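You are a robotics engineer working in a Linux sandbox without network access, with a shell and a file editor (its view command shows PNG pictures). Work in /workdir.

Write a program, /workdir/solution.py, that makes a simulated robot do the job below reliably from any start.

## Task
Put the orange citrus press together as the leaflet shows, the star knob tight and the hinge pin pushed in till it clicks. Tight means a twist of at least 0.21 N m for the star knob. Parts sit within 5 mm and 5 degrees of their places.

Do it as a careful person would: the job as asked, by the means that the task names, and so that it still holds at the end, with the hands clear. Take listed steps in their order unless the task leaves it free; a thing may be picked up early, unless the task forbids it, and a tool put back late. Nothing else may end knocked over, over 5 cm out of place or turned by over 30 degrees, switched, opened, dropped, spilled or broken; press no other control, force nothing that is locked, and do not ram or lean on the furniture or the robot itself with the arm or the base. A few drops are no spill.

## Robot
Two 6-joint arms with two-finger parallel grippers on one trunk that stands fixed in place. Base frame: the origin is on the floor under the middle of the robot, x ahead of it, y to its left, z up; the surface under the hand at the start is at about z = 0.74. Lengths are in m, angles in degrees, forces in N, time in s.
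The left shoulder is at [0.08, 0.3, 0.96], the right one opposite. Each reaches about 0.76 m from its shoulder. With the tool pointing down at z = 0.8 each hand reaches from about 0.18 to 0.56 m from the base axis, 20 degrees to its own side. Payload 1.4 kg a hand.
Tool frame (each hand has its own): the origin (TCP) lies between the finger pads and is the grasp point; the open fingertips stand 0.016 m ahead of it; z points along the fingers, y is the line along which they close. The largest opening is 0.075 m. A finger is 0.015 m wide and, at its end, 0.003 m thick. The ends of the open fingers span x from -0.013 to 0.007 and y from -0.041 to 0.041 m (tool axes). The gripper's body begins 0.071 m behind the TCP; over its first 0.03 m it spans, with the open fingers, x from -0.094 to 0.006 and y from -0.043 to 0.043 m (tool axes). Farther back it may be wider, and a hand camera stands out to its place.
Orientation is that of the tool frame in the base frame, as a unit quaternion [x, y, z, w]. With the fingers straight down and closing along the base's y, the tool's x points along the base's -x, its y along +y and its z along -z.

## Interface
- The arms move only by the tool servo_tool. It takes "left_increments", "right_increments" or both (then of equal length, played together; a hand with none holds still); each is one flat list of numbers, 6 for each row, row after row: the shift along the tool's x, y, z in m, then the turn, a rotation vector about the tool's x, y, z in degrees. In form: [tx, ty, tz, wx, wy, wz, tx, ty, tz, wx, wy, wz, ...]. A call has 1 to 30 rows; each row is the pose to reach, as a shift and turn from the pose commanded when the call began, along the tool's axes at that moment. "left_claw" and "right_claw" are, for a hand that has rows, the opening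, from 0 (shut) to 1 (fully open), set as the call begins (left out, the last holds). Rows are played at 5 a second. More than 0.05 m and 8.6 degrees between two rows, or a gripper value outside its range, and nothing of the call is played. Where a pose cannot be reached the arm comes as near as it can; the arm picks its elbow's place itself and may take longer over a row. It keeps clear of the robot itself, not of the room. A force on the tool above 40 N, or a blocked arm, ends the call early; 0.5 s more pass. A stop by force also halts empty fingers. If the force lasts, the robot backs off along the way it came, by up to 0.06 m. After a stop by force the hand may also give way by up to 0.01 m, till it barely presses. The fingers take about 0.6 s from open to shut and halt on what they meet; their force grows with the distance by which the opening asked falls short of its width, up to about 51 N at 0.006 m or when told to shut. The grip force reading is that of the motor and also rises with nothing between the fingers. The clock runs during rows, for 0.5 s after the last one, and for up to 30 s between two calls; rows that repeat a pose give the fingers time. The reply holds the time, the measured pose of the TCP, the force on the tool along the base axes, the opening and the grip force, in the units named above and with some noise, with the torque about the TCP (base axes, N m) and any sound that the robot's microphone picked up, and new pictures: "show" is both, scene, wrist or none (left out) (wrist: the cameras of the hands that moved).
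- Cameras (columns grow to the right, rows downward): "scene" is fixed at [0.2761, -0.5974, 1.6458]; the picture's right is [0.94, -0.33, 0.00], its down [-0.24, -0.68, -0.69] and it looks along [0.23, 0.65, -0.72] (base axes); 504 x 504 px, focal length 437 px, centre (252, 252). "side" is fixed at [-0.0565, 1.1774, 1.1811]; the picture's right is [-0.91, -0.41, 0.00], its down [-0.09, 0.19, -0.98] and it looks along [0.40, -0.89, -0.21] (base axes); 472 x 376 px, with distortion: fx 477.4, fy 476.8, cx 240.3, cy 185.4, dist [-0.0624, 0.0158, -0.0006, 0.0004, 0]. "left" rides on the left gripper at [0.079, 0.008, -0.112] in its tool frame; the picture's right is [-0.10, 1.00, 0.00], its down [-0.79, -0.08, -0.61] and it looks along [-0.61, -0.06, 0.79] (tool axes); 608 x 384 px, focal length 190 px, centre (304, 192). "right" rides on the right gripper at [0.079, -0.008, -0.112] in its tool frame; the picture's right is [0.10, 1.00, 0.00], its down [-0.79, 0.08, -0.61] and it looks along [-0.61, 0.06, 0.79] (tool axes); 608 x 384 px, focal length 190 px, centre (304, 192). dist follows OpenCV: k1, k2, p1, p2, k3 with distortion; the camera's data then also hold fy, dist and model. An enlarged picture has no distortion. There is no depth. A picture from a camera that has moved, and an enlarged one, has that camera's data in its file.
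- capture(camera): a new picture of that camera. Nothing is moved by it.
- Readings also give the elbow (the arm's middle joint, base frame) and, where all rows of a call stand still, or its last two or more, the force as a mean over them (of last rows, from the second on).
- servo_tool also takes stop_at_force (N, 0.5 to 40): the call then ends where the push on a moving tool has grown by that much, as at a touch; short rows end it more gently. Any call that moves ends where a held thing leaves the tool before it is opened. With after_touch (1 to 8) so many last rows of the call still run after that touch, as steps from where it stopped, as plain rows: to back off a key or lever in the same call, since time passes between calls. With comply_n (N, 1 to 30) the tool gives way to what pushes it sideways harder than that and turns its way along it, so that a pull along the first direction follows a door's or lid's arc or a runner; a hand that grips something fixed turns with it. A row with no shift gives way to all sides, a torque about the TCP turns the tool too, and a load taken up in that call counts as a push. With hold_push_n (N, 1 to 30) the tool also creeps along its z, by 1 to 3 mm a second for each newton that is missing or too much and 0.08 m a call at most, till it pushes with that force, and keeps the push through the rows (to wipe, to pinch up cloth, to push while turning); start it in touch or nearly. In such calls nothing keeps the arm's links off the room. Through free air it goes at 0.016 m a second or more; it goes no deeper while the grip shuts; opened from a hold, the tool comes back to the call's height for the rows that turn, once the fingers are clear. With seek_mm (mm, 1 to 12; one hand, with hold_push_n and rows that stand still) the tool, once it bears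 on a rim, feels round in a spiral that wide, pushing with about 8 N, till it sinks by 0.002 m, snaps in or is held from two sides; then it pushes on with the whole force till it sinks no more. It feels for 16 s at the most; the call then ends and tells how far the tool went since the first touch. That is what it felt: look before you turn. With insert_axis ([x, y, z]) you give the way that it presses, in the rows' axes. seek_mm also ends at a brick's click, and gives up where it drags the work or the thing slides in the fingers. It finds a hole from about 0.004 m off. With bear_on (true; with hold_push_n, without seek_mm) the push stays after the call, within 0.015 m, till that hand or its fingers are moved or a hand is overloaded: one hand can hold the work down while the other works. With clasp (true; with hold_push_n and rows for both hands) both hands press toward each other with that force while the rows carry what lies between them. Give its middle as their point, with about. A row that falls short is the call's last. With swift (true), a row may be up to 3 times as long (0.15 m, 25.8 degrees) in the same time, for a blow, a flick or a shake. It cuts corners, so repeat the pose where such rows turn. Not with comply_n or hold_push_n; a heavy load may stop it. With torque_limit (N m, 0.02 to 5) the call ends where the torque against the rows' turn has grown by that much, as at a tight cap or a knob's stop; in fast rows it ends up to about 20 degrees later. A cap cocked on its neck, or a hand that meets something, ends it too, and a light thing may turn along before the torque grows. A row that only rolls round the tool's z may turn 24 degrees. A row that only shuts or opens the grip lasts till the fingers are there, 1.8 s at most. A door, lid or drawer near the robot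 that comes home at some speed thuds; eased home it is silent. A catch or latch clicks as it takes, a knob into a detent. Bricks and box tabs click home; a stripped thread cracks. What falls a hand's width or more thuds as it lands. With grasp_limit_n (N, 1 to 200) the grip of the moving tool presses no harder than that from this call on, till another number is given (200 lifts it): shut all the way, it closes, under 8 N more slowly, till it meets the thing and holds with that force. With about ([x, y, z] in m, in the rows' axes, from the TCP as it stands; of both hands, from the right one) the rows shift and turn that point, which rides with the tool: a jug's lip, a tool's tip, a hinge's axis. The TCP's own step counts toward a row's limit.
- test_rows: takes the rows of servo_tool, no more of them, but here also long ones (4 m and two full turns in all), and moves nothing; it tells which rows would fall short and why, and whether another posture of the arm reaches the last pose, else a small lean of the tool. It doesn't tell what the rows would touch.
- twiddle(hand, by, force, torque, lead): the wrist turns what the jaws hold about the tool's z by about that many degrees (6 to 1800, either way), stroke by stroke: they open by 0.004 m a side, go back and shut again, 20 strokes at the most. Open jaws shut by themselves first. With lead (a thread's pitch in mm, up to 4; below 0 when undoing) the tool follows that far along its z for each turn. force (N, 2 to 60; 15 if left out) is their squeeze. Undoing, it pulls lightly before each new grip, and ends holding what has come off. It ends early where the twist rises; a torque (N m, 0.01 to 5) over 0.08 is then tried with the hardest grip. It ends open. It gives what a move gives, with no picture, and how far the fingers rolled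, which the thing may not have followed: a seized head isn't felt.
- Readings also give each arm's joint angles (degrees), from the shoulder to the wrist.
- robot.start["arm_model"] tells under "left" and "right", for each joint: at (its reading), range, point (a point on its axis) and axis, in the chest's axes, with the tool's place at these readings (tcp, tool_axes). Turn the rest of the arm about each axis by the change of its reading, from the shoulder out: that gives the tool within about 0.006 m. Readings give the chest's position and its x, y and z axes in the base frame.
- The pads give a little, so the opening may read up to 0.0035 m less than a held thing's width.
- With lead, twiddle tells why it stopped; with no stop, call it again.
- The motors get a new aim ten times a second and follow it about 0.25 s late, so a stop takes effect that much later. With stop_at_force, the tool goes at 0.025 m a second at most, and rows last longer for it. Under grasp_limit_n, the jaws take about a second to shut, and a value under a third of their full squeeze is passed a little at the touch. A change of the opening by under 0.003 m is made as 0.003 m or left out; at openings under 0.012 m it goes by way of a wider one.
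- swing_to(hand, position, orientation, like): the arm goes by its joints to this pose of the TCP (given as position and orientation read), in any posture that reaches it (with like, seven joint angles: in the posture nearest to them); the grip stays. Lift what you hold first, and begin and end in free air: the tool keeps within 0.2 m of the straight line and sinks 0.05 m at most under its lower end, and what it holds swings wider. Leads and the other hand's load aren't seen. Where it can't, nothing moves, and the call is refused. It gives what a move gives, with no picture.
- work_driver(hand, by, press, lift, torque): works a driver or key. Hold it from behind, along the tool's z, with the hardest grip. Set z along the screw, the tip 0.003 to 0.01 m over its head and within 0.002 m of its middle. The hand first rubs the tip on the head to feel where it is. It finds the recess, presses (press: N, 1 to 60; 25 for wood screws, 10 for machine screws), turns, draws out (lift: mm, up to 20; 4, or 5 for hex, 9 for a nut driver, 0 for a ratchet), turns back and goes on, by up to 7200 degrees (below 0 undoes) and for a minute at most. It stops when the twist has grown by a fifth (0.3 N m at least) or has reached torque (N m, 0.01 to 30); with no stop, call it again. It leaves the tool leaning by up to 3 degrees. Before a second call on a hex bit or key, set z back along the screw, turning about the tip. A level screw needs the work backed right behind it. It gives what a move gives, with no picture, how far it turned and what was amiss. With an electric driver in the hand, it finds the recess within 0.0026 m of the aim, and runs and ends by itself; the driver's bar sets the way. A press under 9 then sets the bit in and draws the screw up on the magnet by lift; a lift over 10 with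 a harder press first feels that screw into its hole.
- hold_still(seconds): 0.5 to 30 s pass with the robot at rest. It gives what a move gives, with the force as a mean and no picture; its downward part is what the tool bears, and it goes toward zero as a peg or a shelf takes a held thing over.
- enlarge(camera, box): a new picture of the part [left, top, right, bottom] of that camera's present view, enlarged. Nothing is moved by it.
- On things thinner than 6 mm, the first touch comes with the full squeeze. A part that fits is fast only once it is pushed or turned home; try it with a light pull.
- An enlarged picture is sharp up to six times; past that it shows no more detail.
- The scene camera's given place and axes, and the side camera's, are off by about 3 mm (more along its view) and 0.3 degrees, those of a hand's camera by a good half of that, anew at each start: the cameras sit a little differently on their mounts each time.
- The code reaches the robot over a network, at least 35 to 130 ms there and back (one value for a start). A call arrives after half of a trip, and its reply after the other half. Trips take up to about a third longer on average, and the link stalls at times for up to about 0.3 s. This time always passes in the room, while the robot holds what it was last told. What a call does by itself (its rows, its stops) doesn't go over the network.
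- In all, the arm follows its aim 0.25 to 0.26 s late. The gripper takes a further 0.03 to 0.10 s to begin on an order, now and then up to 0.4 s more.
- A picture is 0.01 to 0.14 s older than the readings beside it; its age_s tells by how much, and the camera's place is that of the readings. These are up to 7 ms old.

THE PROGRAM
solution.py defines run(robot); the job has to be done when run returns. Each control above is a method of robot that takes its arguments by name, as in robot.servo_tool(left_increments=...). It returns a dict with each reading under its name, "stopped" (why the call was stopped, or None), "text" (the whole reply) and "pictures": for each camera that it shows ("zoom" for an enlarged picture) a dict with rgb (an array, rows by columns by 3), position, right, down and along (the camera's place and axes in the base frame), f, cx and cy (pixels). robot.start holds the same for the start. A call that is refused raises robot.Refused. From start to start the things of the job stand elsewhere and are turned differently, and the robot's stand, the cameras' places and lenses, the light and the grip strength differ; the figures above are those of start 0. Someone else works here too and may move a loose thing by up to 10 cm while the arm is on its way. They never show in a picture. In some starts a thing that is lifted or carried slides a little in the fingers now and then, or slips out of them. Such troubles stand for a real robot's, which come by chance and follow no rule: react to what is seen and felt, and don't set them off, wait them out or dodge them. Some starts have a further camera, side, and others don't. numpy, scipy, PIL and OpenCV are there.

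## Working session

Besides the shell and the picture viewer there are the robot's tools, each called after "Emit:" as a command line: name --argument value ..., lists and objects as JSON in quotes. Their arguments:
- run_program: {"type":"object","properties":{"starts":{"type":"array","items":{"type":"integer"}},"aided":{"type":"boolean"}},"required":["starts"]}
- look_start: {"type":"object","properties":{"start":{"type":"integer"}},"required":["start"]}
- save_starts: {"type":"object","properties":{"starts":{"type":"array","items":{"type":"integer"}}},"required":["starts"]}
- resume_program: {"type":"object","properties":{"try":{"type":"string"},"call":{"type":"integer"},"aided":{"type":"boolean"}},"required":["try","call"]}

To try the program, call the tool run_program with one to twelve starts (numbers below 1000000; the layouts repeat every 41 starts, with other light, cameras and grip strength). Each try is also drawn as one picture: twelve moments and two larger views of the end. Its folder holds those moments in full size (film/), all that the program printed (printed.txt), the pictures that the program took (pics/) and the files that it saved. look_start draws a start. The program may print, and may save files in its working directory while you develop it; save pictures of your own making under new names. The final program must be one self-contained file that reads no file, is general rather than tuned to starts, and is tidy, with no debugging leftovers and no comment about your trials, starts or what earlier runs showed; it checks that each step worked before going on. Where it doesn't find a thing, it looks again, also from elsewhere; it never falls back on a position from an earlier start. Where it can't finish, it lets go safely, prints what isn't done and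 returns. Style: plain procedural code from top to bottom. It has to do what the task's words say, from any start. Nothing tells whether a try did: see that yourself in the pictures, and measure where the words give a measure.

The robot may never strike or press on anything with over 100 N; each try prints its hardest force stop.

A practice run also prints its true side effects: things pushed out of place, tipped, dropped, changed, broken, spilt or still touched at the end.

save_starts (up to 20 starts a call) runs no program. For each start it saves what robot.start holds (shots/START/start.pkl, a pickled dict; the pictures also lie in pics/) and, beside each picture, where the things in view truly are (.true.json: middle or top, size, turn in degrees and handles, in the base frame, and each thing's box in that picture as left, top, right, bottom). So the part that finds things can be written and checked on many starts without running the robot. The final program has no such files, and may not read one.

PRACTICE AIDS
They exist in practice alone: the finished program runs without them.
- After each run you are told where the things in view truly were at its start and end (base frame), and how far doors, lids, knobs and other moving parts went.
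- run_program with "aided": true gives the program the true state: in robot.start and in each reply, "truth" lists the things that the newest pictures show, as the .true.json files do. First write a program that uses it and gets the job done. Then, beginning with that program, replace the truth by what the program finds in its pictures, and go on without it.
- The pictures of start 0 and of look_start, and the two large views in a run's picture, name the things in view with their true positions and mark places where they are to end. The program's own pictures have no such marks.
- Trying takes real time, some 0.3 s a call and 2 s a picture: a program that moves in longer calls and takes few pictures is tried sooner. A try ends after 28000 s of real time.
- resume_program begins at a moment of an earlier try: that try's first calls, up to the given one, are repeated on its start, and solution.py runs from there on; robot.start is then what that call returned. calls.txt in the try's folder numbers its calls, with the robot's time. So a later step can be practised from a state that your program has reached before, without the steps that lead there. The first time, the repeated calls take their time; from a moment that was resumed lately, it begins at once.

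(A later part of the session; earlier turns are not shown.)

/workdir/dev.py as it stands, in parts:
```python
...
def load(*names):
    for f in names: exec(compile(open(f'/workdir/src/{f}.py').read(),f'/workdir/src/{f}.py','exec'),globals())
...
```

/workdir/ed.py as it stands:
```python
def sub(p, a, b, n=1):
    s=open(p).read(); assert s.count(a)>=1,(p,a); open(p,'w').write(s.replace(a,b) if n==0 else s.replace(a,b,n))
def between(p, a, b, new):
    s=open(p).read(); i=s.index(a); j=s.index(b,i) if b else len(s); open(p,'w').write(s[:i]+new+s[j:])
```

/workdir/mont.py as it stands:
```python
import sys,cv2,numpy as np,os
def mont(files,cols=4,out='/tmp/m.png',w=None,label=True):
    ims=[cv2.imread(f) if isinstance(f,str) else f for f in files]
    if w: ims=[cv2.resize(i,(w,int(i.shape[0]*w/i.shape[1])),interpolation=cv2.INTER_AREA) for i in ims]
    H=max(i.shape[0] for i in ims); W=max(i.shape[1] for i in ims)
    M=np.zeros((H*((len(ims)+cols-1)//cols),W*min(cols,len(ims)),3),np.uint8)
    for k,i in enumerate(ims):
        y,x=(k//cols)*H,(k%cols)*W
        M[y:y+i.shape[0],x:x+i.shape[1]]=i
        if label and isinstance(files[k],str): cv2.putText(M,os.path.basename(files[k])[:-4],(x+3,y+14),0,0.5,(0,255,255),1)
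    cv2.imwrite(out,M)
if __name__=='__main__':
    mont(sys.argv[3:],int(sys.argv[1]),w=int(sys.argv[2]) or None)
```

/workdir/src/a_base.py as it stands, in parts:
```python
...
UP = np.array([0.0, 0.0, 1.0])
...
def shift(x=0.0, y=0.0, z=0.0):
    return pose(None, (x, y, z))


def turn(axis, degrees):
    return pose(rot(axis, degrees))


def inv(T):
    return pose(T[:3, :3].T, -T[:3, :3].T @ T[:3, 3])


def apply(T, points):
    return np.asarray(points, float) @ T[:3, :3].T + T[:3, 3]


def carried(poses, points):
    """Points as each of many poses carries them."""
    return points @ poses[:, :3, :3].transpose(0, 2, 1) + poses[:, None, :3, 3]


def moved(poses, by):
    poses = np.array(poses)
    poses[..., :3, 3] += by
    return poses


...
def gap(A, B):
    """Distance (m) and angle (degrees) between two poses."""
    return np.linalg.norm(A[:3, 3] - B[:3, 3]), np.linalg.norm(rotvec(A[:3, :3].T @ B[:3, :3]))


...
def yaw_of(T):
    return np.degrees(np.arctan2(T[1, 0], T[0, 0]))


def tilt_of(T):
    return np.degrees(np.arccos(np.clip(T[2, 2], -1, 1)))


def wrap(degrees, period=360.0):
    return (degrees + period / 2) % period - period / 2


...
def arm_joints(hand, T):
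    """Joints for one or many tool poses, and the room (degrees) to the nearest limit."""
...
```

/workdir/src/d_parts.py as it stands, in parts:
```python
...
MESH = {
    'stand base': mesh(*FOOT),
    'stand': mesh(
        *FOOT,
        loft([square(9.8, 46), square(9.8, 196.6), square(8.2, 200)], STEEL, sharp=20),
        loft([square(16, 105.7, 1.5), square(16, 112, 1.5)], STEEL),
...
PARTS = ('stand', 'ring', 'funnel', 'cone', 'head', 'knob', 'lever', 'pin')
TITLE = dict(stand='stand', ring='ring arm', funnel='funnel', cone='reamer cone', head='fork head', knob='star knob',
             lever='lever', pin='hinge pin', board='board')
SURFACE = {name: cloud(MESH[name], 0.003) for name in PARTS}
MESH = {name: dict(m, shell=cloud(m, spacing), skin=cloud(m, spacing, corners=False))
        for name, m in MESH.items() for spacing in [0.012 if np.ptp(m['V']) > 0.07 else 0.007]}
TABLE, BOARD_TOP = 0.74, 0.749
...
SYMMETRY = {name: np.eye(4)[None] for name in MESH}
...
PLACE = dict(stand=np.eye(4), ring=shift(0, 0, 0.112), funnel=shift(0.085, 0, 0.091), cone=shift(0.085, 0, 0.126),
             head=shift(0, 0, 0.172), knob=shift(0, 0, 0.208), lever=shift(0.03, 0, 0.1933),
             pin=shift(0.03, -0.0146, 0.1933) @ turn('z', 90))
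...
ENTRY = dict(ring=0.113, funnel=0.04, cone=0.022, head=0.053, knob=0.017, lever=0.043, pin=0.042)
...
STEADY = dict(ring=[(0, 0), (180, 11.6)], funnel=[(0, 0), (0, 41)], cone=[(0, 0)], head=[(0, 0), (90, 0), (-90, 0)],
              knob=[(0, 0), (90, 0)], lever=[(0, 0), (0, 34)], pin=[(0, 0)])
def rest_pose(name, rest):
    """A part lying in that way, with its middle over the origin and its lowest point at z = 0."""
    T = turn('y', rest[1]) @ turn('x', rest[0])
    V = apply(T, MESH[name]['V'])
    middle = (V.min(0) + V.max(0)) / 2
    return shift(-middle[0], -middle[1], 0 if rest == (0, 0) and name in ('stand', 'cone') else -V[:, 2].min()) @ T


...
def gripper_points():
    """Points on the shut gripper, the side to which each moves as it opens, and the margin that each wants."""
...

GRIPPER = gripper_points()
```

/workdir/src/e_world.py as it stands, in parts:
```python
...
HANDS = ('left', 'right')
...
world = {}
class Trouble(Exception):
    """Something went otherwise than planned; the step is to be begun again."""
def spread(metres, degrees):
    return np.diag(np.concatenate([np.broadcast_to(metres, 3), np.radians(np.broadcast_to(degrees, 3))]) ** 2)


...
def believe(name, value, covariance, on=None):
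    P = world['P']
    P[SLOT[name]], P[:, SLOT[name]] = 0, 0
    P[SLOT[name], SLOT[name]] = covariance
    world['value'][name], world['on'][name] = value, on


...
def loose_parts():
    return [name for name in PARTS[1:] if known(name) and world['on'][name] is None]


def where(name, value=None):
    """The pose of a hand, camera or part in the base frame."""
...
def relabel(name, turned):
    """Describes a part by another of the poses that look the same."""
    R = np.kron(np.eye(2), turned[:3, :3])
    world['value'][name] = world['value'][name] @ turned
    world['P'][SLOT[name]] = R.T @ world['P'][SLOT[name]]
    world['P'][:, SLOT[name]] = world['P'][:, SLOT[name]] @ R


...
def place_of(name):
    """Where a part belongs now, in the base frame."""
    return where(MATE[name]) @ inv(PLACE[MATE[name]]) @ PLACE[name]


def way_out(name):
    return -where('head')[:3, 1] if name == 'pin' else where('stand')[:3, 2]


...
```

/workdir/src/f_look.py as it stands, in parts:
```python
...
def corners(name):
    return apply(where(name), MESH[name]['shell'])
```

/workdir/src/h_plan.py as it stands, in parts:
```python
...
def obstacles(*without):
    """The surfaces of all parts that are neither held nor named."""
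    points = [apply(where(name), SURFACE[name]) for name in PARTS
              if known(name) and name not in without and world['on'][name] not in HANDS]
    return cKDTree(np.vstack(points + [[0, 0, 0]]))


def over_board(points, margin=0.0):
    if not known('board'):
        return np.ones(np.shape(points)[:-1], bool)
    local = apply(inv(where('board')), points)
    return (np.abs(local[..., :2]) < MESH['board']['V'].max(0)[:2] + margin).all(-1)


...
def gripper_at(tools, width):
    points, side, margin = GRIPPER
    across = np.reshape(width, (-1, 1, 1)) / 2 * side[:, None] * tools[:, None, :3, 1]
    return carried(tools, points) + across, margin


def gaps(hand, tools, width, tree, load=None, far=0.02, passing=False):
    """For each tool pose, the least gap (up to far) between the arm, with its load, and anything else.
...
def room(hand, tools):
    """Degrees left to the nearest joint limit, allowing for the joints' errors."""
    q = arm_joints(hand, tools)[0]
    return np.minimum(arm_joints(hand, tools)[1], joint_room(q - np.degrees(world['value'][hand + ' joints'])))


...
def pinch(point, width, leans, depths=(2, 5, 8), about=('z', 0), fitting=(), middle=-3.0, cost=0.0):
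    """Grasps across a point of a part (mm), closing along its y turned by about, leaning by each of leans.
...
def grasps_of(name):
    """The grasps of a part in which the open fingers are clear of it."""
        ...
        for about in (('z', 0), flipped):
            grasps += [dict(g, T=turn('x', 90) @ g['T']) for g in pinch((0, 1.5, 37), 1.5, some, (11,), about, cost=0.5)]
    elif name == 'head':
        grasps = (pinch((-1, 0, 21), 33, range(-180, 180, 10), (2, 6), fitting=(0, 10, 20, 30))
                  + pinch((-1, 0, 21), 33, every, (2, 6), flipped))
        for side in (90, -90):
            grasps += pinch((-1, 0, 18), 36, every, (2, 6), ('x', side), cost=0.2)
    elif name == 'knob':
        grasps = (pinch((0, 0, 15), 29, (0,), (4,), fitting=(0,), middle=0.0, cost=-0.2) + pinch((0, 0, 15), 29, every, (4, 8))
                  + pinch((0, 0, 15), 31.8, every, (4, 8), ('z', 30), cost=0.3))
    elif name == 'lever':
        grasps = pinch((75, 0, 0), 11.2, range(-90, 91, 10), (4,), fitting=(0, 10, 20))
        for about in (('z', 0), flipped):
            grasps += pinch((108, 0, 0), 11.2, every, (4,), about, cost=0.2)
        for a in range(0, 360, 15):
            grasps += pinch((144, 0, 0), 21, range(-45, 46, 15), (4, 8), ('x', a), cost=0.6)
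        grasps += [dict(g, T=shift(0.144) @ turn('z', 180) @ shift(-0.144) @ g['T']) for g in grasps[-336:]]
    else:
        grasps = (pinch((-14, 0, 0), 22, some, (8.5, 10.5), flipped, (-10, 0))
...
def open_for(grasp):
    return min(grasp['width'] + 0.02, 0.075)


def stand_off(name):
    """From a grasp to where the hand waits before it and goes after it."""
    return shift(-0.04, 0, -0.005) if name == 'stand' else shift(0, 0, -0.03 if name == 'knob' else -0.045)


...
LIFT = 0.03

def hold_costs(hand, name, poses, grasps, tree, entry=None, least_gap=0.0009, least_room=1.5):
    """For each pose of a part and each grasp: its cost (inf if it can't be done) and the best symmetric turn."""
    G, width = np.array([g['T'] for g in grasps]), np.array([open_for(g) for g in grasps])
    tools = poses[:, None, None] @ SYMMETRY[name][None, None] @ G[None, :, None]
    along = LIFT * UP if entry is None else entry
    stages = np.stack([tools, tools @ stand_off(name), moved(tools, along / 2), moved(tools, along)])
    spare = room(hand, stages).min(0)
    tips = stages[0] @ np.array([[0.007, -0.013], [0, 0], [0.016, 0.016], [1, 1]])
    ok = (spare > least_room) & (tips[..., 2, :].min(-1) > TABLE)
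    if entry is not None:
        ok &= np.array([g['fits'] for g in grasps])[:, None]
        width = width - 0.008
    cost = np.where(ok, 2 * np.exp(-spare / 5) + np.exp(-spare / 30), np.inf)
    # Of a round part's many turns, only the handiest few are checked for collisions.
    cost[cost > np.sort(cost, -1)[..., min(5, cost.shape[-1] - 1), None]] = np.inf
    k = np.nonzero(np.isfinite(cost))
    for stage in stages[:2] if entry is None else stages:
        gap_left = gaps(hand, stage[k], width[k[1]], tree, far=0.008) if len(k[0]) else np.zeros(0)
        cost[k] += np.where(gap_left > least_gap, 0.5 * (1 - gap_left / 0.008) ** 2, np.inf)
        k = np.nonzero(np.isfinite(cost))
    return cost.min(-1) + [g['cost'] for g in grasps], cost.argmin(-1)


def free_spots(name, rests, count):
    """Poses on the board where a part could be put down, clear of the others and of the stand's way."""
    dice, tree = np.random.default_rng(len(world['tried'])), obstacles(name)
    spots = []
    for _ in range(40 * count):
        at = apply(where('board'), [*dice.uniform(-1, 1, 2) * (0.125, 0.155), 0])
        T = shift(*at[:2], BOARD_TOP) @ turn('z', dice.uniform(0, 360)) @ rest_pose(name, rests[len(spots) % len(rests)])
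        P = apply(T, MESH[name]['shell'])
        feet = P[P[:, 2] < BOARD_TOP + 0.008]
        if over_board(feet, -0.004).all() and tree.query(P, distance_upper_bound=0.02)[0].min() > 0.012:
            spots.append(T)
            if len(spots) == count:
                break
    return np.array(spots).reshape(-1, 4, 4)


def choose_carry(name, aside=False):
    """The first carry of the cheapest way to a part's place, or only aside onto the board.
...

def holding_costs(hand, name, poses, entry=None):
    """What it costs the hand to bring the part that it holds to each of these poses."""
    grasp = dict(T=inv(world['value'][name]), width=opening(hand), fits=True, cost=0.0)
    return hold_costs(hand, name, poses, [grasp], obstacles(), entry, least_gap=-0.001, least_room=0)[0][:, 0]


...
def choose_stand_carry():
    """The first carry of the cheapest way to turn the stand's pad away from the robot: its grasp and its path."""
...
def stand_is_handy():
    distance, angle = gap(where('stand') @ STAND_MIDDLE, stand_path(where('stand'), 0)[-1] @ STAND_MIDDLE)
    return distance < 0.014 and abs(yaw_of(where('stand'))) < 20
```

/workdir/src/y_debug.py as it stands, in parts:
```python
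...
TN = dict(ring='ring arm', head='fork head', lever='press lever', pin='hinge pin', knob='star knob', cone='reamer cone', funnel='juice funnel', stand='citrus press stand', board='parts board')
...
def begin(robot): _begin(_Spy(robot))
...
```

View /workdir/runs/015_start3/film.png

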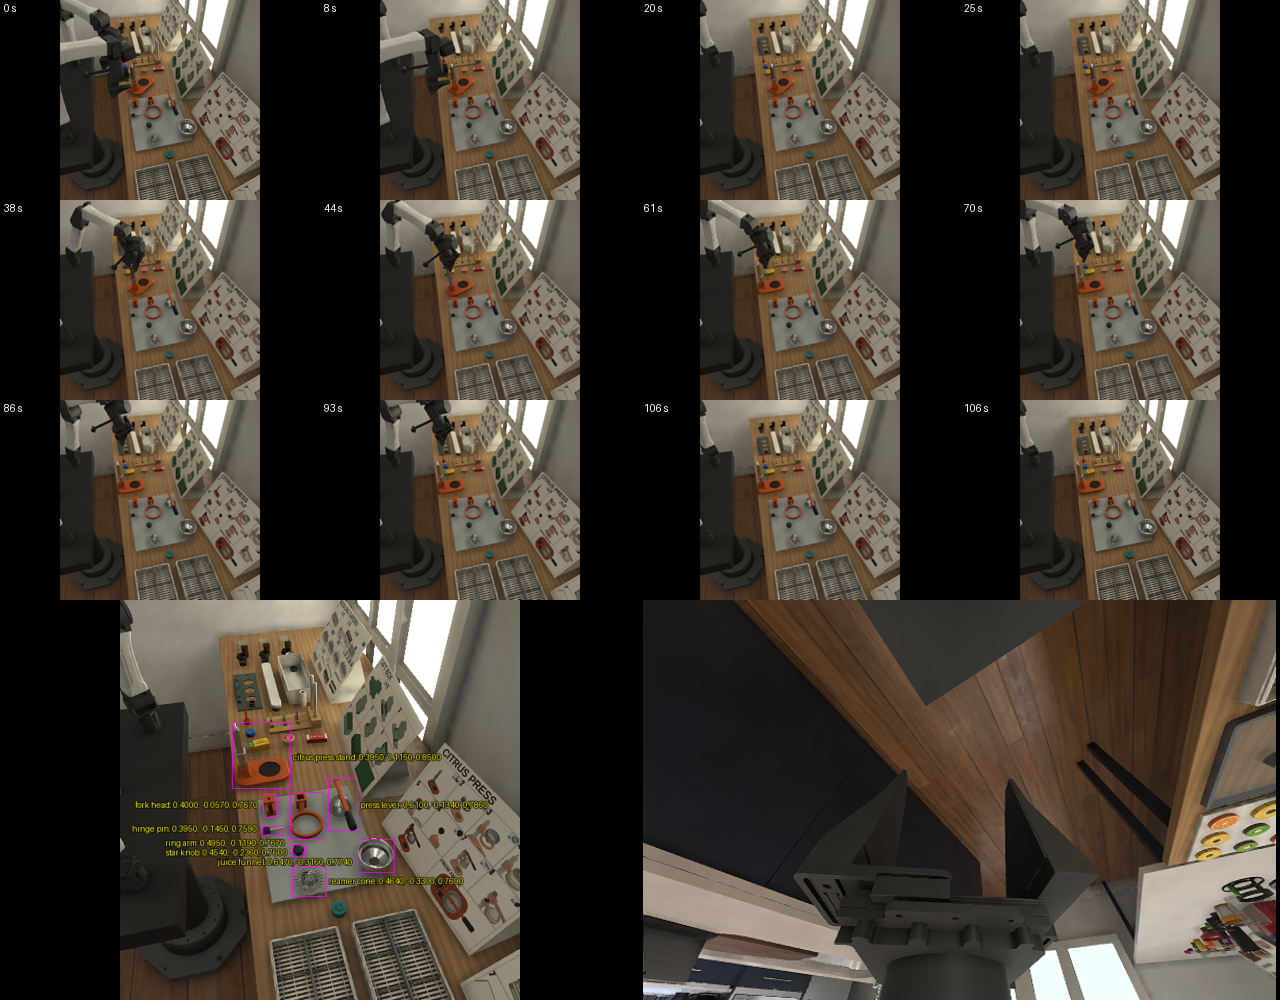

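```bash
cd /workdir && cat > tp.py <<'E'
from dev import *
import dev
load('e_world','f_look','g_search','h_plan','i_move'); from dev import *
def state(run,call):
    f=open(f'runs/{run}/steps.pkl','rb')
    while True:
        c,s=pickle.load(f)
        if c>=call: world.clear(); world.update(s); return c
def lean(g): return int(round(np.degrees(np.arccos(-g['T'][2,2]))))
E
python3 - <<'E'
from tp import *
state('015_start3',51)
print(where('stand')[:3,3],yaw_of(where('stand')),world['far'], {h:np.degrees(world['value'][h+' joints']) for h in HANDS})
name='ring'; G=grasps_of(name); tree=obstacles(name)
for h in HANDS:
    c=hold_costs(h,name,where(name)[None],G,tree)[0][0]; print(h,'first',np.isfinite(c).sum(),c.min())
    c=hold_costs(h,name,place_of(name)[None],G,tree,ENTRY[name]*way_out(name))[0][0]; print(h,'last',np.isfinite(c).sum(),c.min())
for g in G:
    if g['fits']:
        T=place_of(name)@g['T']; tools=np.array([T,T@stand_off(name),moved(T,ENTRY[name]*UP)])
        print(lean(g),room('left',tools),arm_joints('left',tools)[0],gaps('left',tools,.03,tree))
E
```

```text
[0.345 0.119 0.74 ] 1.6684685896505012 0.7294492317934659 {'left': array([ 0.827, -0.325,  0.047,  0.288, -0.061,  0.217]), 'right': array([0., 0., 0., 0., 0., 0.])}
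left first 6 0.9673541104012274
left last 2 1.9103099966275474
right first 62 0.8189514930394923
right last 0 inf
0 [26.83  17.402  1.54 ] [[-26.686  30.463  88.354  61.17    0.003 -28.355]
 [-26.686  28.603  80.787  70.598   0.003 -28.354]
 [-26.686  29.295  64.232  86.46    0.003 -28.355]] [0.009 0.01  0.02 ]
4 [31.44  22.239  6.299] [[-27.453  27.298  92.634  56.56   -1.943 -29.062]
 [-27.68   24.676  86.062  65.761  -1.956 -29.289]
 [-27.453  25.621  69.17   81.701  -1.943 -29.062]] [0.007 0.008 0.02 ]
```

```bash
cd /workdir && python3 - <<'E'
from tp import *
state('015_start12',220)
print('board',where('board')[:3,3],yaw_of(where('board')),world['far'])
for n in PARTS: print(n,where(n)[:3,3],yaw_of(where(n)),tilt_of(where(n)),world['on'][n])
name='knob'; G=grasps_of(name); tree=obstacles(name); print(where(name))
for h in HANDS:
    c=hold_costs(h,name,where(name)[None],G,tree)[0][0]; print(h,'first',np.isfinite(c).sum(),c.min())
    c=hold_costs(h,name,place_of(name)[None],G,tree,ENTRY[name]*way_out(name))[0][0]; print(h,'last',np.isfinite(c).sum(),c.min())
for h in HANDS:
  for g in G:
    tools=where(name)@SYMMETRY[name]@g['T']
    r=room(h,tools); gp=gaps(h,tools,open_for(g),tree)
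    for k in range(6):
        if r[k]>1 and tools[k][2,2]<-.5: print(h,lean(g),g['width'],k,'%.0f %.1f'%(r[k],1000*gp[k]),tools[k][:3,2],tools[k][:3,1])
E
python3 - <<'E'
import pickle
T=pickle.load(open('/workdir/truth.pkl','rb'))
for s in (12,23,31,34,35): print(s,T[s].get('star knob'),T[s].get('parts board',{}).get('centre'))
E
```

```text
board [ 0.505 -0.043  0.74 ] -2.3992498622366303 0.7257650639058429
stand [0.347 0.262 0.74 ] 0.6918469007163913 0.12848967630668165 None
ring [0.347 0.263 0.853] 0.2802851070900426 1.0443003746315842 stand
funnel [0.432 0.263 0.832] 44.89551439630502 1.325627245563141 stand
cone [0.433 0.264 0.869] -14.949760830817997 1.130689058458428 stand
head [0.348 0.262 0.912] 0.518692219021472 1.1482313225375846 stand
knob [ 0.331 -0.134  0.755] -85.31184905222239 87.96066075592917 None
lever [0.61  0.098 0.811] -92.24695846641545 0.4786551917770139 None
pin [0.384 0.007 0.759] -1.1452688531561592 3.0945680424986746 None
[[ 0.072  0.002 -0.997  0.331]
 [-0.877  0.476 -0.063 -0.134]
 [ 0.474  0.88   0.036  0.755]
 [ 0.     0.     0.     1.   ]]
left first 4 2.176034944257103
left last 1 1.2759716078359644
right first 6 1.6601152084999167
right last 0 inf
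left 90 0.029 2 44 -17.2 [ 0.035 -0.851 -0.524] [-0.063  0.522 -0.851]
left 90 0.029 2 45 -15.1 [ 0.035 -0.851 -0.524] [-0.063  0.522 -0.851]
left 75 0.029 1 15 -0.4 [ 0.222  0.042 -0.974] [-0.062  0.998  0.029]
left 75 0.029 2 36 -15.7 [ 0.292 -0.806 -0.516] [-0.063  0.522 -0.851]
left 75 0.029 1 15 3.5 [ 0.222  0.042 -0.974] [-0.062  0.998  0.029]
left 75 0.029 2 36 -13.6 [ 0.292 -0.806 -0.516] [-0.063  0.522 -0.851]
left 60 0.029 1 22 -12.0 [ 0.466  0.054 -0.883] [-0.062  0.998  0.029]
left 60 0.029 1 22 -12.0 [ 0.466  0.054 -0.883] [-0.062  0.998  0.029]
left 45 0.029 1 27 -12.0 [ 0.679  0.063 -0.732] [-0.062  0.998  0.029]
left 45 0.029 1 27 -12.0 [ 0.679  0.063 -0.732] [-0.062  0.998  0.029]
left 30 0.029 1 30 -27.1 [ 0.845  0.067 -0.53 ] [-0.062  0.998  0.029]
left 30 0.029 1 30 -25.0 [ 0.845  0.067 -0.53 ] [-0.062  0.998  0.029]
left 30 0.029 4 13 -48.0 [ 0.845  0.067 -0.53 ] [ 0.062 -0.998 -0.029]
left 30 0.029 4 14 -48.0 [ 0.845  0.067 -0.53 ] [ 0.062 -0.998 -0.029]
left 45 0.029 4 14 -42.2 [ 0.679  0.063 -0.732] [ 0.062 -0.998 -0.029]
left 45 0.029 4 14 -44.9 [ 0.679  0.063 -0.732] [ 0.062 -0.998 -0.029]
left 60 0.029 4 12 -9.1 [ 0.466  0.054 -0.883] [ 0.062 -0.998 -0.029]
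left 60 0.029 4 12 -9.0 [ 0.466  0.054 -0.883] [ 0.062 -0.998 -0.029]
left 75 0.029 4 9 -0.4 [ 0.222  0.042 -0.974] [ 0.062 -0.998 -0.029]
left 75 0.029 5 16 -15.7 [ 0.292 -0.806 -0.516] [ 0.063 -0.522  0.851]
left 75 0.029 4 9 3.5 [ 0.222  0.042 -0.974] [ 0.062 -0.998 -0.029]
left 75 0.029 5 16 -15.6 [ 0.292 -0.806 -0.516] [ 0.063 -0.522  0.851]
left 90 0.029 4 5 2.4 [-0.037  0.027 -0.999] [ 0.062 -0.998 -0.029]
left 90 0.029 5 11 -14.5 [ 0.035 -0.851 -0.524] [ 0.063 -0.522  0.851]
left 90 0.029 4 5 6.4 [-0.037  0.027 -0.999] [ 0.062 -0.998 -0.029]
left 90 0.029 5 11 -12.4 [ 0.035 -0.851 -0.524] [ 0.063 -0.522  0.851]
left 120 0.0318 1 5 -20.0 [-0.5   -0.443 -0.744] [-0.072  0.877 -0.474]
left 120 0.0318 1 5 -17.0 [-0.5   -0.443 -0.744] [-0.072  0.877 -0.474]
left 105 0.0318 1 23 -9.8 [-0.26  -0.476 -0.84 ] [-0.072  0.877 -0.474]
left 105 0.0318 1 23 -6.4 [-0.26  -0.476 -0.84 ] [-0.072  0.877 -0.474]
left 90 0.0318 1 32 -9.1 [-0.002 -0.476 -0.88 ] [-0.072  0.877 -0.474]
left 90 0.0318 1 33 -5.5 [-0.002 -0.476 -0.88 ] [-0.072  0.877 -0.474]
left 75 0.0318 1 39 -11.5 [ 0.257 -0.443 -0.859] [-0.072  0.877 -0.474]
left 75 0.0318 1 39 -8.1 [ 0.257 -0.443 -0.859] [-0.072  0.877 -0.474]
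left 60 0.0318 1 42 -13.5 [ 0.497 -0.381 -0.78 ] [-0.072  0.877 -0.474]
left 60 0.0318 1 43 -12.0 [ 0.497 -0.381 -0.78 ] [-0.072  0.877 -0.474]
left 45 0.0318 1 44 -14.2 [ 0.704 -0.292 -0.647] [-0.072  0.877 -0.474]
left 45 0.0318 1 44 -12.0 [ 0.704 -0.292 -0.647] [-0.072  0.877 -0.474]
left 45 0.0318 4 16 -45.7 [ 0.704 -0.292 -0.647] [ 0.072 -0.877  0.474]
left 45 0.0318 4 17 -48.0 [ 0.704 -0.292 -0.647] [ 0.072 -0.877  0.474]
left 60 0.0318 4 14 -17.7 [ 0.497 -0.381 -0.78 ] [ 0.072 -0.877  0.474]
left 60 0.0318 4 14 -19.3 [ 0.497 -0.381 -0.78 ] [ 0.072 -0.877  0.474]
left 75 0.0318 4 10 -11.5 [ 0.257 -0.443 -0.859] [ 0.072 -0.877  0.474]
left 75 0.0318 4 10 -8.1 [ 0.257 -0.443 -0.859] [ 0.072 -0.877  0.474]
left 90 0.0318 4 4 -9.1 [-0.002 -0.476 -0.88 ] [ 0.072 -0.877  0.474]
left 90 0.0318 4 4 -5.5 [-0.002 -0.476 -0.88 ] [ 0.072 -0.877  0.474]
right 120 0.029 1 18 -0.3 [-0.531 -0.008 -0.847] [-0.062  0.998  0.029]
right 120 0.029 1 17 3.1 [-0.531 -0.008 -0.847] [-0.062  0.998  0.029]
right 105 0.029 1 38 1.6 [-0.294  0.009 -0.956] [-0.062  0.998  0.029]
right 105 0.029 1 37 5.4 [-0.294  0.009 -0.956] [-0.062  0.998  0.029]
right 90 0.029 1 46 2.4 [-0.037  0.027 -0.999] [-0.062  0.998  0.029]
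right 90 0.029 1 46 6.4 [-0.037  0.027 -0.999] [-0.062  0.998  0.029]
right 75 0.029 1 43 -0.4 [ 0.222  0.042 -0.974] [-0.062  0.998  0.029]
right 75 0.029 2 13 -15.7 [ 0.292 -0.806 -0.516] [-0.063  0.522 -0.851]
right 75 0.029 1 43 3.5 [ 0.222  0.042 -0.974] [-0.062  0.998  0.029]
right 75 0.029 2 12 -13.6 [ 0.292 -0.806 -0.516] [-0.063  0.522 -0.851]
right 60 0.029 1 29 -12.0 [ 0.466  0.054 -0.883] [-0.062  0.998  0.029]
right 60 0.029 1 29 -12.0 [ 0.466  0.054 -0.883] [-0.062  0.998  0.029]
right 45 0.029 1 18 -12.0 [ 0.679  0.063 -0.732] [-0.062  0.998  0.029]
right 45 0.029 1 17 -12.0 [ 0.679  0.063 -0.732] [-0.062  0.998  0.029]
right 30 0.029 1 10 -27.1 [ 0.845  0.067 -0.53 ] [-0.062  0.998  0.029]
right 30 0.029 1 10 -25.0 [ 0.845  0.067 -0.53 ] [-0.062  0.998  0.029]
right 75 0.029 5 4 -15.7 [ 0.292 -0.806 -0.516] [ 0.063 -0.522  0.851]
right 75 0.029 5 4 -13.6 [ 0.292 -0.806 -0.516] [ 0.063 -0.522  0.851]
right 90 0.029 5 5 -14.5 [ 0.035 -0.851 -0.524] [ 0.063 -0.522  0.851]
right 90 0.029 5 5 -12.4 [ 0.035 -0.851 -0.524] [ 0.063 -0.522  0.851]
right 120 0.0318 0 24 -22.2 [-0.553  0.421 -0.719] [-0.035  0.851  0.524]
right 120 0.0318 0 23 -19.3 [-0.553  0.421 -0.719] [-0.035  0.851  0.524]
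right 105 0.0318 0 42 -10.8 [-0.319  0.488 -0.812] [-0.035  0.851  0.524]
right 105 0.0318 1 16 -9.8 [-0.26  -0.476 -0.84 ] [-0.072  0.877 -0.474]
right 105 0.0318 0 42 -7.6 [-0.319  0.488 -0.812] [-0.035  0.851  0.524]
right 105 0.0318 1 16 -6.4 [-0.26  -0.476 -0.84 ] [-0.072  0.877 -0.474]
right 90 0.0318 0 48 -10.2 [-0.063  0.522 -0.851] [-0.035  0.851  0.524]
right 90 0.0318 1 33 -9.1 [-0.002 -0.476 -0.88 ] [-0.072  0.877 -0.474]
right 90 0.0318 0 48 -6.8 [-0.063  0.522 -0.851] [-0.035  0.851  0.524]
right 90 0.0318 1 32 -5.5 [-0.002 -0.476 -0.88 ] [-0.072  0.877 -0.474]
right 75 0.0318 0 31 -12.5 [ 0.197  0.52  -0.831] [-0.035  0.851  0.524]
right 75 0.0318 1 43 -11.5 [ 0.257 -0.443 -0.859] [-0.072  0.877 -0.474]
right 75 0.0318 0 31 -9.2 [ 0.197  0.52  -0.831] [-0.035  0.851  0.524]
right 75 0.0318 1 43 -8.1 [ 0.257 -0.443 -0.859] [-0.072  0.877 -0.474]
right 60 0.0318 0 17 -14.5 [ 0.444  0.483 -0.755] [-0.035  0.851  0.524]
right 60 0.0318 1 49 -13.5 [ 0.497 -0.381 -0.78 ] [-0.072  0.877 -0.474]
right 60 0.0318 0 16 -12.0 [ 0.444  0.483 -0.755] [-0.035  0.851  0.524]
right 60 0.0318 1 49 -12.0 [ 0.497 -0.381 -0.78 ] [-0.072  0.877 -0.474]
right 45 0.0318 0 7 -15.1 [ 0.661  0.413 -0.627] [-0.035  0.851  0.524]
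right 45 0.0318 1 37 -14.2 [ 0.704 -0.292 -0.647] [-0.072  0.877 -0.474]
right 45 0.0318 0 6 -12.6 [ 0.661  0.413 -0.627] [-0.035  0.851  0.524]
right 45 0.0318 1 37 -12.0 [ 0.704 -0.292 -0.647] [-0.072  0.877 -0.474]
12 {'name': 'star knob', 'centre': [0.319, -0.133, 0.754], 'size': [0.032, 0.028, 0.023], 'yaw': -84.0, 'tilt': 90, 'foot_top_z': [0.733, 0.775], 'box': [75, 113, 103, 130]} [0.504, -0.041, 0.744]
23 {'name': 'star knob', 'centre': [0.17, -0.174, 0.754], 'size': [0.032, 0.028, 0.023], 'yaw': 95.0, 'tilt': 90, 'foot_top_z': [0.74, 0.768], 'box': [64, 0, 97, 15]} [0.35, -0.134, 0.744]
31 {'name': 'star knob', 'centre': [0.448, 0.14, 0.751], 'size': [0.032, 0.028, 0.023], 'yaw': -122.0, 'tilt': 180, 'foot_top_z': [0.74, 0.763], 'box': [265, 155, 281, 171]} [0.501, -0.076, 0.744]
34 {'name': 'star knob', 'centre': [0.285, -0.139, 0.754], 'size': [0.032, 0.028, 0.023], 'yaw': 43.0, 'tilt': 65, 'foot_top_z': [0.73, 0.777], 'box': [183, 126, 201, 142]} [0.448, -0.079, 0.744]
35 {'name': 'star knob', 'centre': [0.183, -0.289, 0.754], 'size': [0.032, 0.028, 0.023], 'yaw': 96.0, 'tilt': 90, 'foot_top_z': [0.74, 0.768], 'box': [24, 56, 60, 77]} [0.346, -0.153, 0.744]
```

```bash
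cd /workdir && ls runs/015_start12 | head -30 | tr '\n' ' '; grep -n "knob" runs/015_start12/log.txt | head -20
```

```text
calls.txt film film.png fits.pkl log.txt pics printed.txt solution.py steps.pkl v005.jpg v006.jpg v007.jpg v008.jpg v009.jpg v010.jpg v011.jpg v012.jpg v013.jpg v014.jpg v015.jpg v016.jpg v017.jpg v018.jpg v021.jpg v023.jpg v028.jpg v030.jpg v032.jpg v034.jpg v036.jpg 49:find(scene . knob . 0.3) #17
50:  m27 #18 s knob ok sc0.77 ev14 su1 co0.96 len102 d[ 3.4 -1.7 -1.7][-7.2 -4.  -2.5] 0.1s
51:  m28 #18 s knob ok sc0.47 ev7 su1 co0.87 len102 d[-2.4  1.   0.5][4.3 3.4 6.4] 0.1s
52:  m29 #18 s knob ok sc0.77 ev13 su3 co0.99 len100 d[ 2.9 -2.2  2.1][-1.3  2.9 28.5] 0.1s
53:  m30 #18 s knob NO sc0.43 ev4 su4 co0.86 len101 d[-4.3 -7.4 -7.5][-1.7  8.2  3.2] 0.1s
54:  m31 #18 s knob ok sc0.48 ev7 su1 co0.93 len98 d[ 1.4  0.5 -0.8][  4.4   3.1 -14.1] 0.1s
55:  m32 #18 s knob NO sc0.33 ev4 su1 co0.97 len99 d[-0.7  0.4  3.3][ 4.   1.2 -6.1] 0.1s
56:  m33 #18 s knob NO sc0.31 ev3 su1 co0.88 len98 d[2.  1.2 2.3][-1.1 -3.1  9. ] 0.1s
533:TROUBLE no hand can take the star knob and bring it on
538:TROUBLE no hand can take the star knob and bring it on
543:TROUBLE no hand can take the star knob and bring it on
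548:TROUBLE no hand can take the star knob and bring it on
553:TROUBLE no hand can take the star knob and bring it on
558:TROUBLE no hand can take the star knob and bring it on
```

```bash
cd /workdir && ls shots/23/pics shots/35/pics; python3 mont.py 2 620 shots/23/pics/*scene.png shots/23/pics/*right.png shots/35/pics/*scene.png shots/35/pics/*right.png
```

```text
shots/23/pics:
000_left.json
000_left.png
000_left.true.json
000_right.json
000_right.png
000_right.true.json
000_scene.json
000_scene.png
000_scene.true.json
000_side.json
000_side.png
000_side.true.json

shots/35/pics:
000_left.json
000_left.png
000_left.true.json
000_right.json
000_right.png
000_right.true.json
000_scene.json
000_scene.png
000_scene.true.json
000_side.json
000_side.png
000_side.true.json
```

View /tmp/m.png

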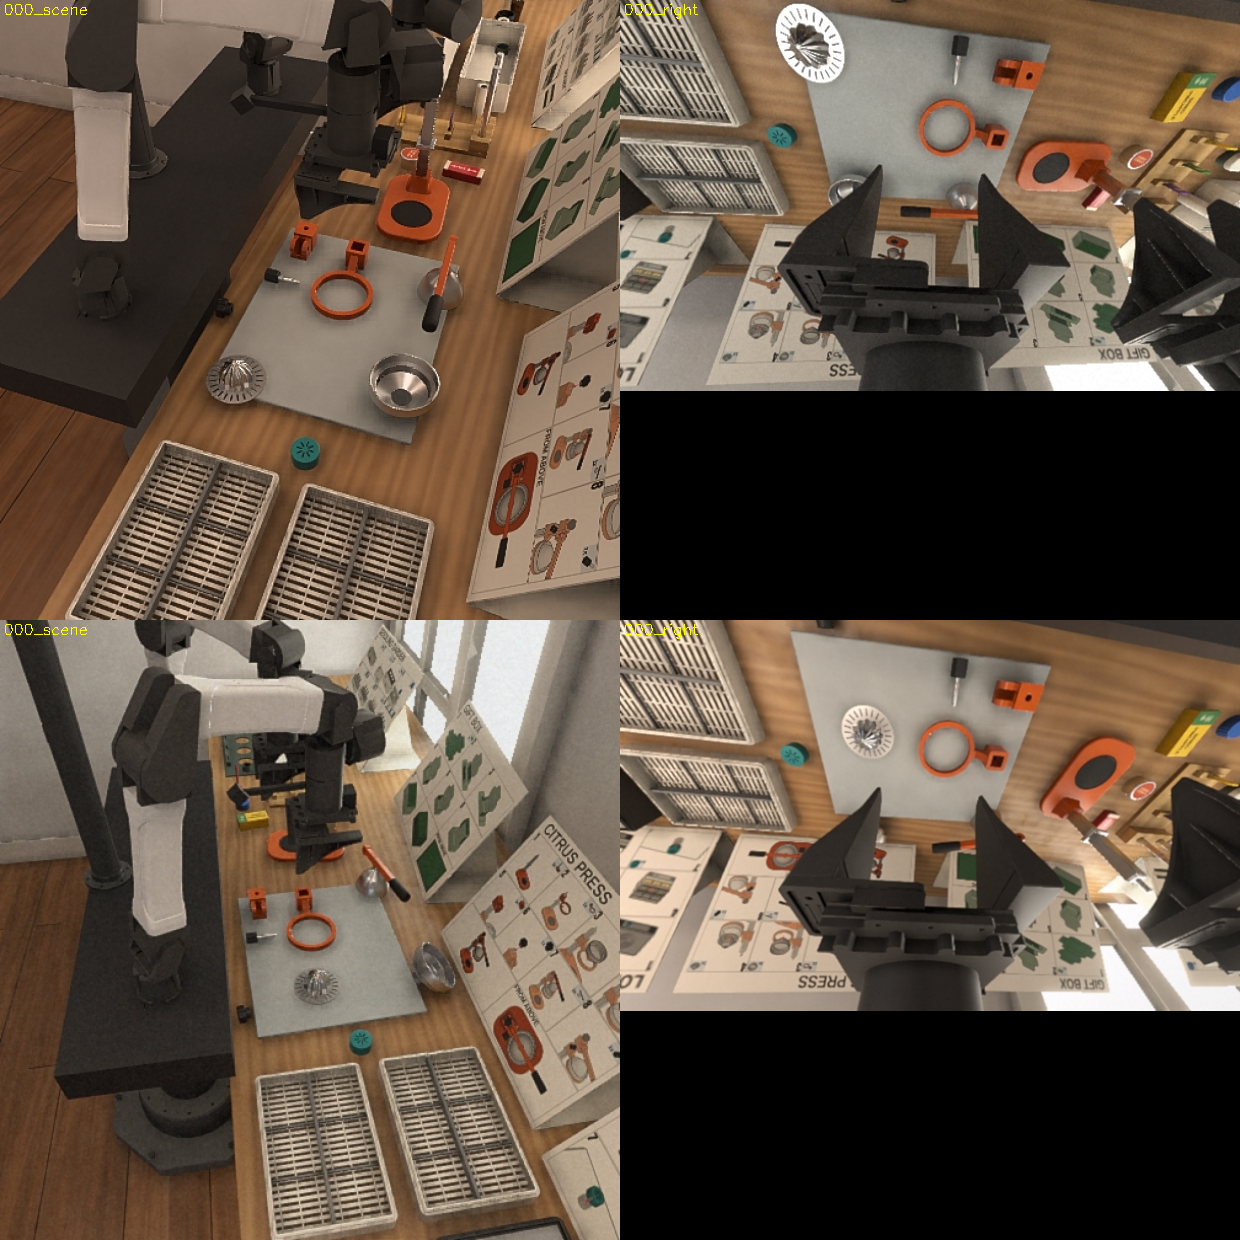

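```bash
cd /workdir && python3 - <<'E'
from tp import *
for run,c in (('015_start8',237),('015_start2',315)):
    state(run,c)
    print('board',where('board')[:3,3],yaw_of(where('board')),world['far'])
    for n in ('stand','knob'): print(n,where(n)[:3,3],yaw_of(where(n)),tilt_of(where(n)),world['on'][n], where(n)[:3,2])
    name='knob'; G=grasps_of(name); tree=obstacles(name)
    for h in HANDS:
        c=hold_costs(h,name,where(name)[None],G,tree)[0][0]; print(h,'first',np.isfinite(c).sum(),c.min())
E
grep -n "def lobed" -A8 src/b_mesh.py
```

```text
board [ 0.436 -0.02   0.74 ] -13.400028642094094 0.6548423103571295
stand [0.315 0.307 0.74 ] -0.19950744669205275 0.21081208060806628 None [0.004 0.    1.   ]
knob [ 0.542 -0.091  0.758] 64.0461368630524 59.496777610336856 None [ 0.837 -0.203  0.508]
left first 0 inf
right first 0 inf
board [ 0.41  -0.019  0.74 ] -1.0013622573857166 0.7535674096961822
stand [0.285 0.276 0.74 ] 0.1248957898384951 0.23837174894966398 None [0.002 0.004 1.   ]
knob [0.698 0.254 0.749] 71.41783929849909 61.49747551050379 None [ 0.811 -0.338  0.477]
left first 0 inf
right first 0 inf
27:def lobed(r, depth, lobes, z, n):
28-    ring = circle(1.0, z, n)
29-    ring[:, :2] *= (r - depth * (1 - np.cos(lobes * np.arange(n) * 2 * np.pi / n)) / 2)[:, None]
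30-    return ring
31-
32-
33-def loft(rings, material, hollow=False, place=None, sharp=40.0):
34-    """A solid through outlines (mm): capped at both ends, or closed in itself when hollow."""
35-    n, m = len(rings[0]), len(rings)
```

```bash
cd /workdir && cp -r src /tmp/src_backup_021 && python3 - <<'E'
from ed import *
p='src/h_plan.py'
between(p,"def hold_costs(","def holding_costs(",'''def hold_costs(hand, name, poses, grasps, tree, entry=None, least_gap=0.0009, least_room=1.5):
    """For each pose of a part and each grasp: its cost (inf if it can't be done) and the best symmetric turn."""
    turned = SYMMETRY[name][None] @ np.array([g['T'] for g in grasps])[:, None]
    width = np.array([open_for(g) for g in grasps]) - 0.008 * (entry is not None)
    along = LIFT * UP if entry is None else entry

    def stages(k):
        tools = poses[k[0]] @ turned[k[1:]]
        return np.stack([tools, tools @ stand_off(name), moved(tools, along / 2), moved(tools, along)])

    heights = np.einsum('pi,gtij->pgtj', poses[:, 2], turned)
    ok = (heights[..., :3] @ GRIPPER_TIPS.T).min(-1) + heights[..., 3] > TABLE
    ok &= np.array([entry is None or g['fits'] for g in grasps])[:, None]
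    cost, k = np.full(ok.shape, np.inf), np.nonzero(ok)
    spare = room(hand, stages(k)).min(0)
    cost[k] = np.where(spare > least_room, 2 * np.exp(-np.abs(spare) / 5) + np.exp(-np.abs(spare) / 30), np.inf)
    # Of a round part's many turns, only the handiest few are checked for collisions.
    cost[cost > np.sort(cost, -1)[..., min(5, cost.shape[-1] - 1), None]] = np.inf
    for stage in range(2 if entry is None else 4):
        left = np.transpose(np.nonzero(np.isfinite(cost)))
        for k in (tuple(left[n:n + 500].T) for n in range(0, len(left), 500)):
            gap_left = gaps(hand, stages(k)[stage], width[k[1]], tree, far=0.008)
            cost[k] += np.where(gap_left > least_gap, 0.5 * (1 - gap_left / 0.008) ** 2, np.inf)
    return cost.min(-1) + [g['cost'] for g in grasps], cost.argmin(-1)


def board_spots(name, rests, count, seed=0):
    """Poses, drawn at random, in which a part would lie wholly on the board."""
    dice, spots = np.random.default_rng(seed), []
    while len(spots) < count:
        at = apply(where('board'), [*dice.uniform(-1, 1, 2) * (0.135, 0.165), 0])
        T = shift(*at[:2], BOARD_TOP) @ turn('z', dice.uniform(0, 360)) @ rest_pose(name, rests[len(spots) % len(rests)])
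        P = apply(T, MESH[name]['shell'])
        if over_board(P[P[:, 2] < BOARD_TOP + 0.008], -0.004).all():
            spots.append(T)
    return np.array(spots)


def crowds(tree, name, spots):
    """At which of these poses a part would come too near to the points of a tree."""
    return np.isfinite(tree.query(carried(spots, MESH[name]['shell']), distance_upper_bound=0.012)[0]).any(1)


def free_spots(name, rests, count):
    spots = board_spots(name, rests, count)
    return spots[~crowds(obstacles(name), name, spots)]


def release_costs(name, grasps):
    """What it costs to put down a part that is held by one grasp with the hand posed as for another.

    Only the knob may be let go a little aslant; it rights itself."""
    G, width = np.array([g['T'] for g in grasps]), np.array([g['width'] for g in grasps])
    angle = np.degrees(np.arccos(np.clip(G[:, :3, 2] @ G[:, :3, 2].T, -1, 1)))
    alike = (G[:, :3, 1] @ G[:, :3, 1].T > 0.999) & (angle < 21) & (width[:, None] == width) & (name == 'knob')
    return np.where(np.eye(len(G), dtype=bool), 0, np.where(alike, 0.05 + (angle / 25) ** 2, np.inf))


def cheapest_way(name, ignored=(), keep_clear=None):
    """The first carry of the cheapest chain of carries to a part's place, or with keep_clear only out of that room.

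    The chain may take up the room of the ignored parts. Gives None if there is none."""
    grasps, tree = grasps_of(name), obstacles(name, *ignored)
    count, release = len(grasps), release_costs(name, grasps)

    def costs(poses, entry=None):
        found = [hold_costs(hand, name, poses, grasps, tree, entry) for hand in HANDS]
        return np.hstack([f[0] for f in found]), np.hstack([f[1] for f in found])

    def tool(T, k, turns):
        return T @ SYMMETRY[name][turns[k]] @ grasps[k % count]['T']

    (first,), (first_turns,) = costs(where(name)[None])
    for tried_name, tried_hand, T in world['tried']:
        if tried_name == name:
            like = [np.exp(-gap(T, g['T'])[1] / 20 - gap(T, g['T'])[0] / 0.03) for g in grasps]
            first.reshape(2, -1)[HANDS.index(tried_hand)] += 0.7 * np.array(like)
    last = costs(place_of(name)[None], ENTRY[name] * way_out(name))[0][0] if keep_clear is None else first + np.inf
    total, k, spot, tools = (first + last).min(), (first + last).argmin(), None, []
    spots, takes, turns, puts = [], [], [], []
    for seed, effort in enumerate((1, 3, 6, 6, 6, 6)):
        if total < (5 if seed < 2 else np.inf) or np.isinf(first).all():
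            break
        upright_only = seed == 0 and tilt_of(where(name)) < 45
        more = board_spots(name, [(0, 0)] if upright_only else STEADY[name], effort * max(80, 30000 // count // len(SYMMETRY[name])), seed)
        more = more[~crowds(tree, name, more) & (keep_clear is None or ~crowds(keep_clear, name, more))]
        for T, take, turned in zip(more, *costs(more)):
            if np.isfinite(take).any():
                take += sum(1.5 * crowds(cKDTree(corners(part)), name, T[None])[0] for part in ignored)
                spots, takes, turns = spots + [T], takes + [take], turns + [turned]
                puts.append((take.reshape(2, 1, -1) + release).min(-1).ravel())
        if not spots:
            continue
        # What is left to do with the part in each grasp, and with the part lying at each spot.
        holding = last
        for _ in range(5):
            lying_there = (takes + holding).min(1) * (keep_clear is None) if keep_clear is None else np.zeros(len(spots))
            by_spot = np.array(puts) + lying_there[:, None] + 2
            holding = np.minimum(last, by_spot.min(0))
        if (first + by_spot).min() < total:
            s, k = np.unravel_index((first + by_spot).argmin(), by_spot.shape)
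            put = k - k % count + (takes[s].reshape(2, -1)[k // count] + release[k % count]).argmin()
            tools = [tool(spots[s], j, turns[s]) for j in (put, (takes[s] + holding).argmin())]
            total, spot = (first + by_spot).min(), spots[s] @ SYMMETRY[name][turns[s][put]]
    if np.isinf(total):
        return None
    tools = np.array(tools + [tool(where(name), k, first_turns)])
    taken = gripper_at(np.vstack([tools, tools @ stand_off(name)]), 0.06)[0].reshape(-1, 3)
    way = dict(name=name, hand=HANDS[k // count], grasp=grasps[k % count], turn=first_turns[k], spot=spot, cost=total)
    if spot is not None:
        way['release'] = tools[0] @ inv(way['grasp']['T'])
        taken = np.vstack([taken, apply(spot, SURFACE[name])])
    return dict(way, room=cKDTree(taken))


def choose_carry(name, keep_clear=None):
    """The next carry toward a part's place: of that part, or else of one that is in its way."""
    way = cheapest_way(name, keep_clear=keep_clear)
    if way is None and keep_clear is None:
        others = [part for part in loose_parts() if part != name]
        wanted = cheapest_way(name, others)
        for part in others if wanted else ():
            if way is None and crowds(wanted['room'], part, where(part)[None])[0]:
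                way = cheapest_way(part, keep_clear=wanted['room'])
    if way is None:
        raise Trouble('no hand can take the ' + TITLE[name] + ' and bring it on')
    relabel(way['name'], SYMMETRY[way['name']][way['turn']])
    return way


''')
sub(p,'''        grasps = (pinch((0, 0, 15), 29, (0,), (4,), fitting=(0,), middle=0.0, cost=-0.2) + pinch((0, 0, 15), 29, every, (4, 8))
                  + pinch((0, 0, 15), 31.8, every, (4, 8), ('z', 30), cost=0.3))
''','''        grasps = pinch((0, 0, 15), 30, (0,), (4,), fitting=(0,), middle=0.0, cost=-0.2)
        for a in (0, 20, 40):
            grasps += pinch((0, 0, 15), 30 + 1.5 * (a > 0), range(-180, 180, 10), (4, 9), ('z', a), cost=0.1 * (a > 0))
        for a in (90, -90):
            grasps += pinch((0, 0, 11.5), 23, (0, 20, 40), (4,), ('x', a), cost=0.6)
''')
sub('src/d_parts.py','''GRIPPER = gripper_points()''','''GRIPPER = gripper_points()
GRIPPER_TIPS = np.array([(7, 0, 16), (-13, 0, 16), (-75, 0, -42), (-44, 44, -47), (-44, -44, -47), (99, 0, -102)]) / 1000''')
E
cat > tplan.py <<'E'
from tp import *
Tr=pickle.load(open('truth.pkl','rb'))
class R: pass
def setup(s,seed=0):
    dice=np.random.default_rng(seed+s)
    r=R(); r.start=pickle.load(open(f'shots/{s}/start.pkl','rb')); begin(r)
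    b=Tr[s].get('parts board')
    if not b: return False
    believe('board',shift(*b['centre'][:2],TABLE)@turn('z',wrap(b['yaw'],90)),spread(.001,1))
    for n in PARTS:
        t=Tr[s].get(TN[n])
        if not t: return False
        c=t['centre']; yaw=t['yaw']+90*(n=='pin'); rest=(0,0)
        if n=='funnel' and t['tilt']>10: rest=(0,t['tilt']); yaw=dice.uniform(0,360)
        if n=='lever' and t['tilt']>5: rest=(0,t['tilt'])
        if n=='knob' and t['tilt']>10: rest=(t['tilt'],0); yaw=-90+wrap(yaw+90,180) if s!=34 else yaw
        fl=TABLE if n=='stand' or not over_board(np.array(c)) else BOARD_TOP
        believe(n,shift(c[0],c[1],fl)@turn('z',yaw)@rest_pose(n,rest),spread(.001,1))
    world['far']=max(corners(name)[:, 0].max() for name in ['board', 'stand'] + loose_parts()) + 0.03
    return True
def do(n,out,**k):
    t=time.time(); w=choose_carry(n,**k); n=w['name']
    tool=where(n)@w['grasp']['T']
    out.append(f"{n}({w['hand'][0]} l{lean(w['grasp'])} {w['cost']:.1f}{' %.0fs'%(time.time()-t) if time.time()-t>6 else ''})")
    world['tried'].append((n,w['hand'],w['grasp']['T']))
    if w['spot'] is not None: world['value'][n]=w['spot']
    return w['spot'] is None
if __name__=='__main__':
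  for s in map(int,sys.argv[1:]):
    if not setup(s): print(s,'skip'); continue
    out=[]; t=time.time()
    try:
      for k in range(8):
        if stand_is_handy(): break
        g,path=choose_stand_carry()
        swept = cKDTree(carried(path, MESH['stand base']['shell']).reshape(-1, 3))
        bl=[name for name in loose_parts() if swept.query(corners(name))[0].min() < 0.012 and not over_board(corners(name), 0.01).all()]
        if bl: do(bl[0],out,keep_clear=swept); continue
        out.append('st'); world['value']['stand']=path[-1]
      for n in PARTS[1:]:
        for k in range(9):
            if do(n,out): break
        believe(n,PLACE[n],spread(.001,1),'stand')
    except Trouble as e: out.append('!!! '+str(e))
    print(s,len(out),' '.join(out),'%.0fs'%(time.time()-t),flush=True)
E
(python3 tplan.py 3 12 8 > /tmp/a.txt 2>&1 & python3 tplan.py 23 31 4 > /tmp/b.txt 2>&1; wait); cat /tmp/a.txt /tmp/b.txt
```

```text
3 2 st !!! no hand can take the ring arm and bring it on 48s
12 13 st ring(l l4 2.9) funnel(r l55 2.7) cone(l l40 2.4) head(l l10 4.5) head(l l10 1.4) knob(r l90 12.2 20s) knob(r l50 7.3 21s) knob(l l0 1.9) lever(r l61 5.9 12s) lever(l l20 1.6) pin(l l0 6.9) pin(l l10 2.6) 63s
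8 10 st ring(l l4 2.3) funnel(l l45 2.2) cone(l l25 1.7) head(l l0 1.7) knob(l l0 1.8) lever(r l45 5.4 15s) lever(l l20 1.2) pin(l l0 6.9 7s) pin(l l0 2.8) 24s
23 6 st ring(l l4 2.3) funnel(r l35 1.9) cone(l l40 2.4) head(l l10 1.1) !!! no hand can take the star knob and bring it on 1s
31 7 st ring(l l30 6.0) ring(l l4 2.7) funnel(r l65 3.5) cone(l l40 2.4) head(l l0 1.7) !!! no hand can take the star knob and bring it on 259s
4 13 st head(r l0 2.9 43s) ring(l l30 7.2 10s) ring(l l4 3.6) funnel(r l40 2.0) cone(r l35 2.0) head(r l30 4.8) head(l l10 1.6) knob(r l0 5.3 21s) knob(l l0 2.3) lever(r l45 7.1 13s) lever(l l10 2.8) pin(l l10 4.4) 92s
```

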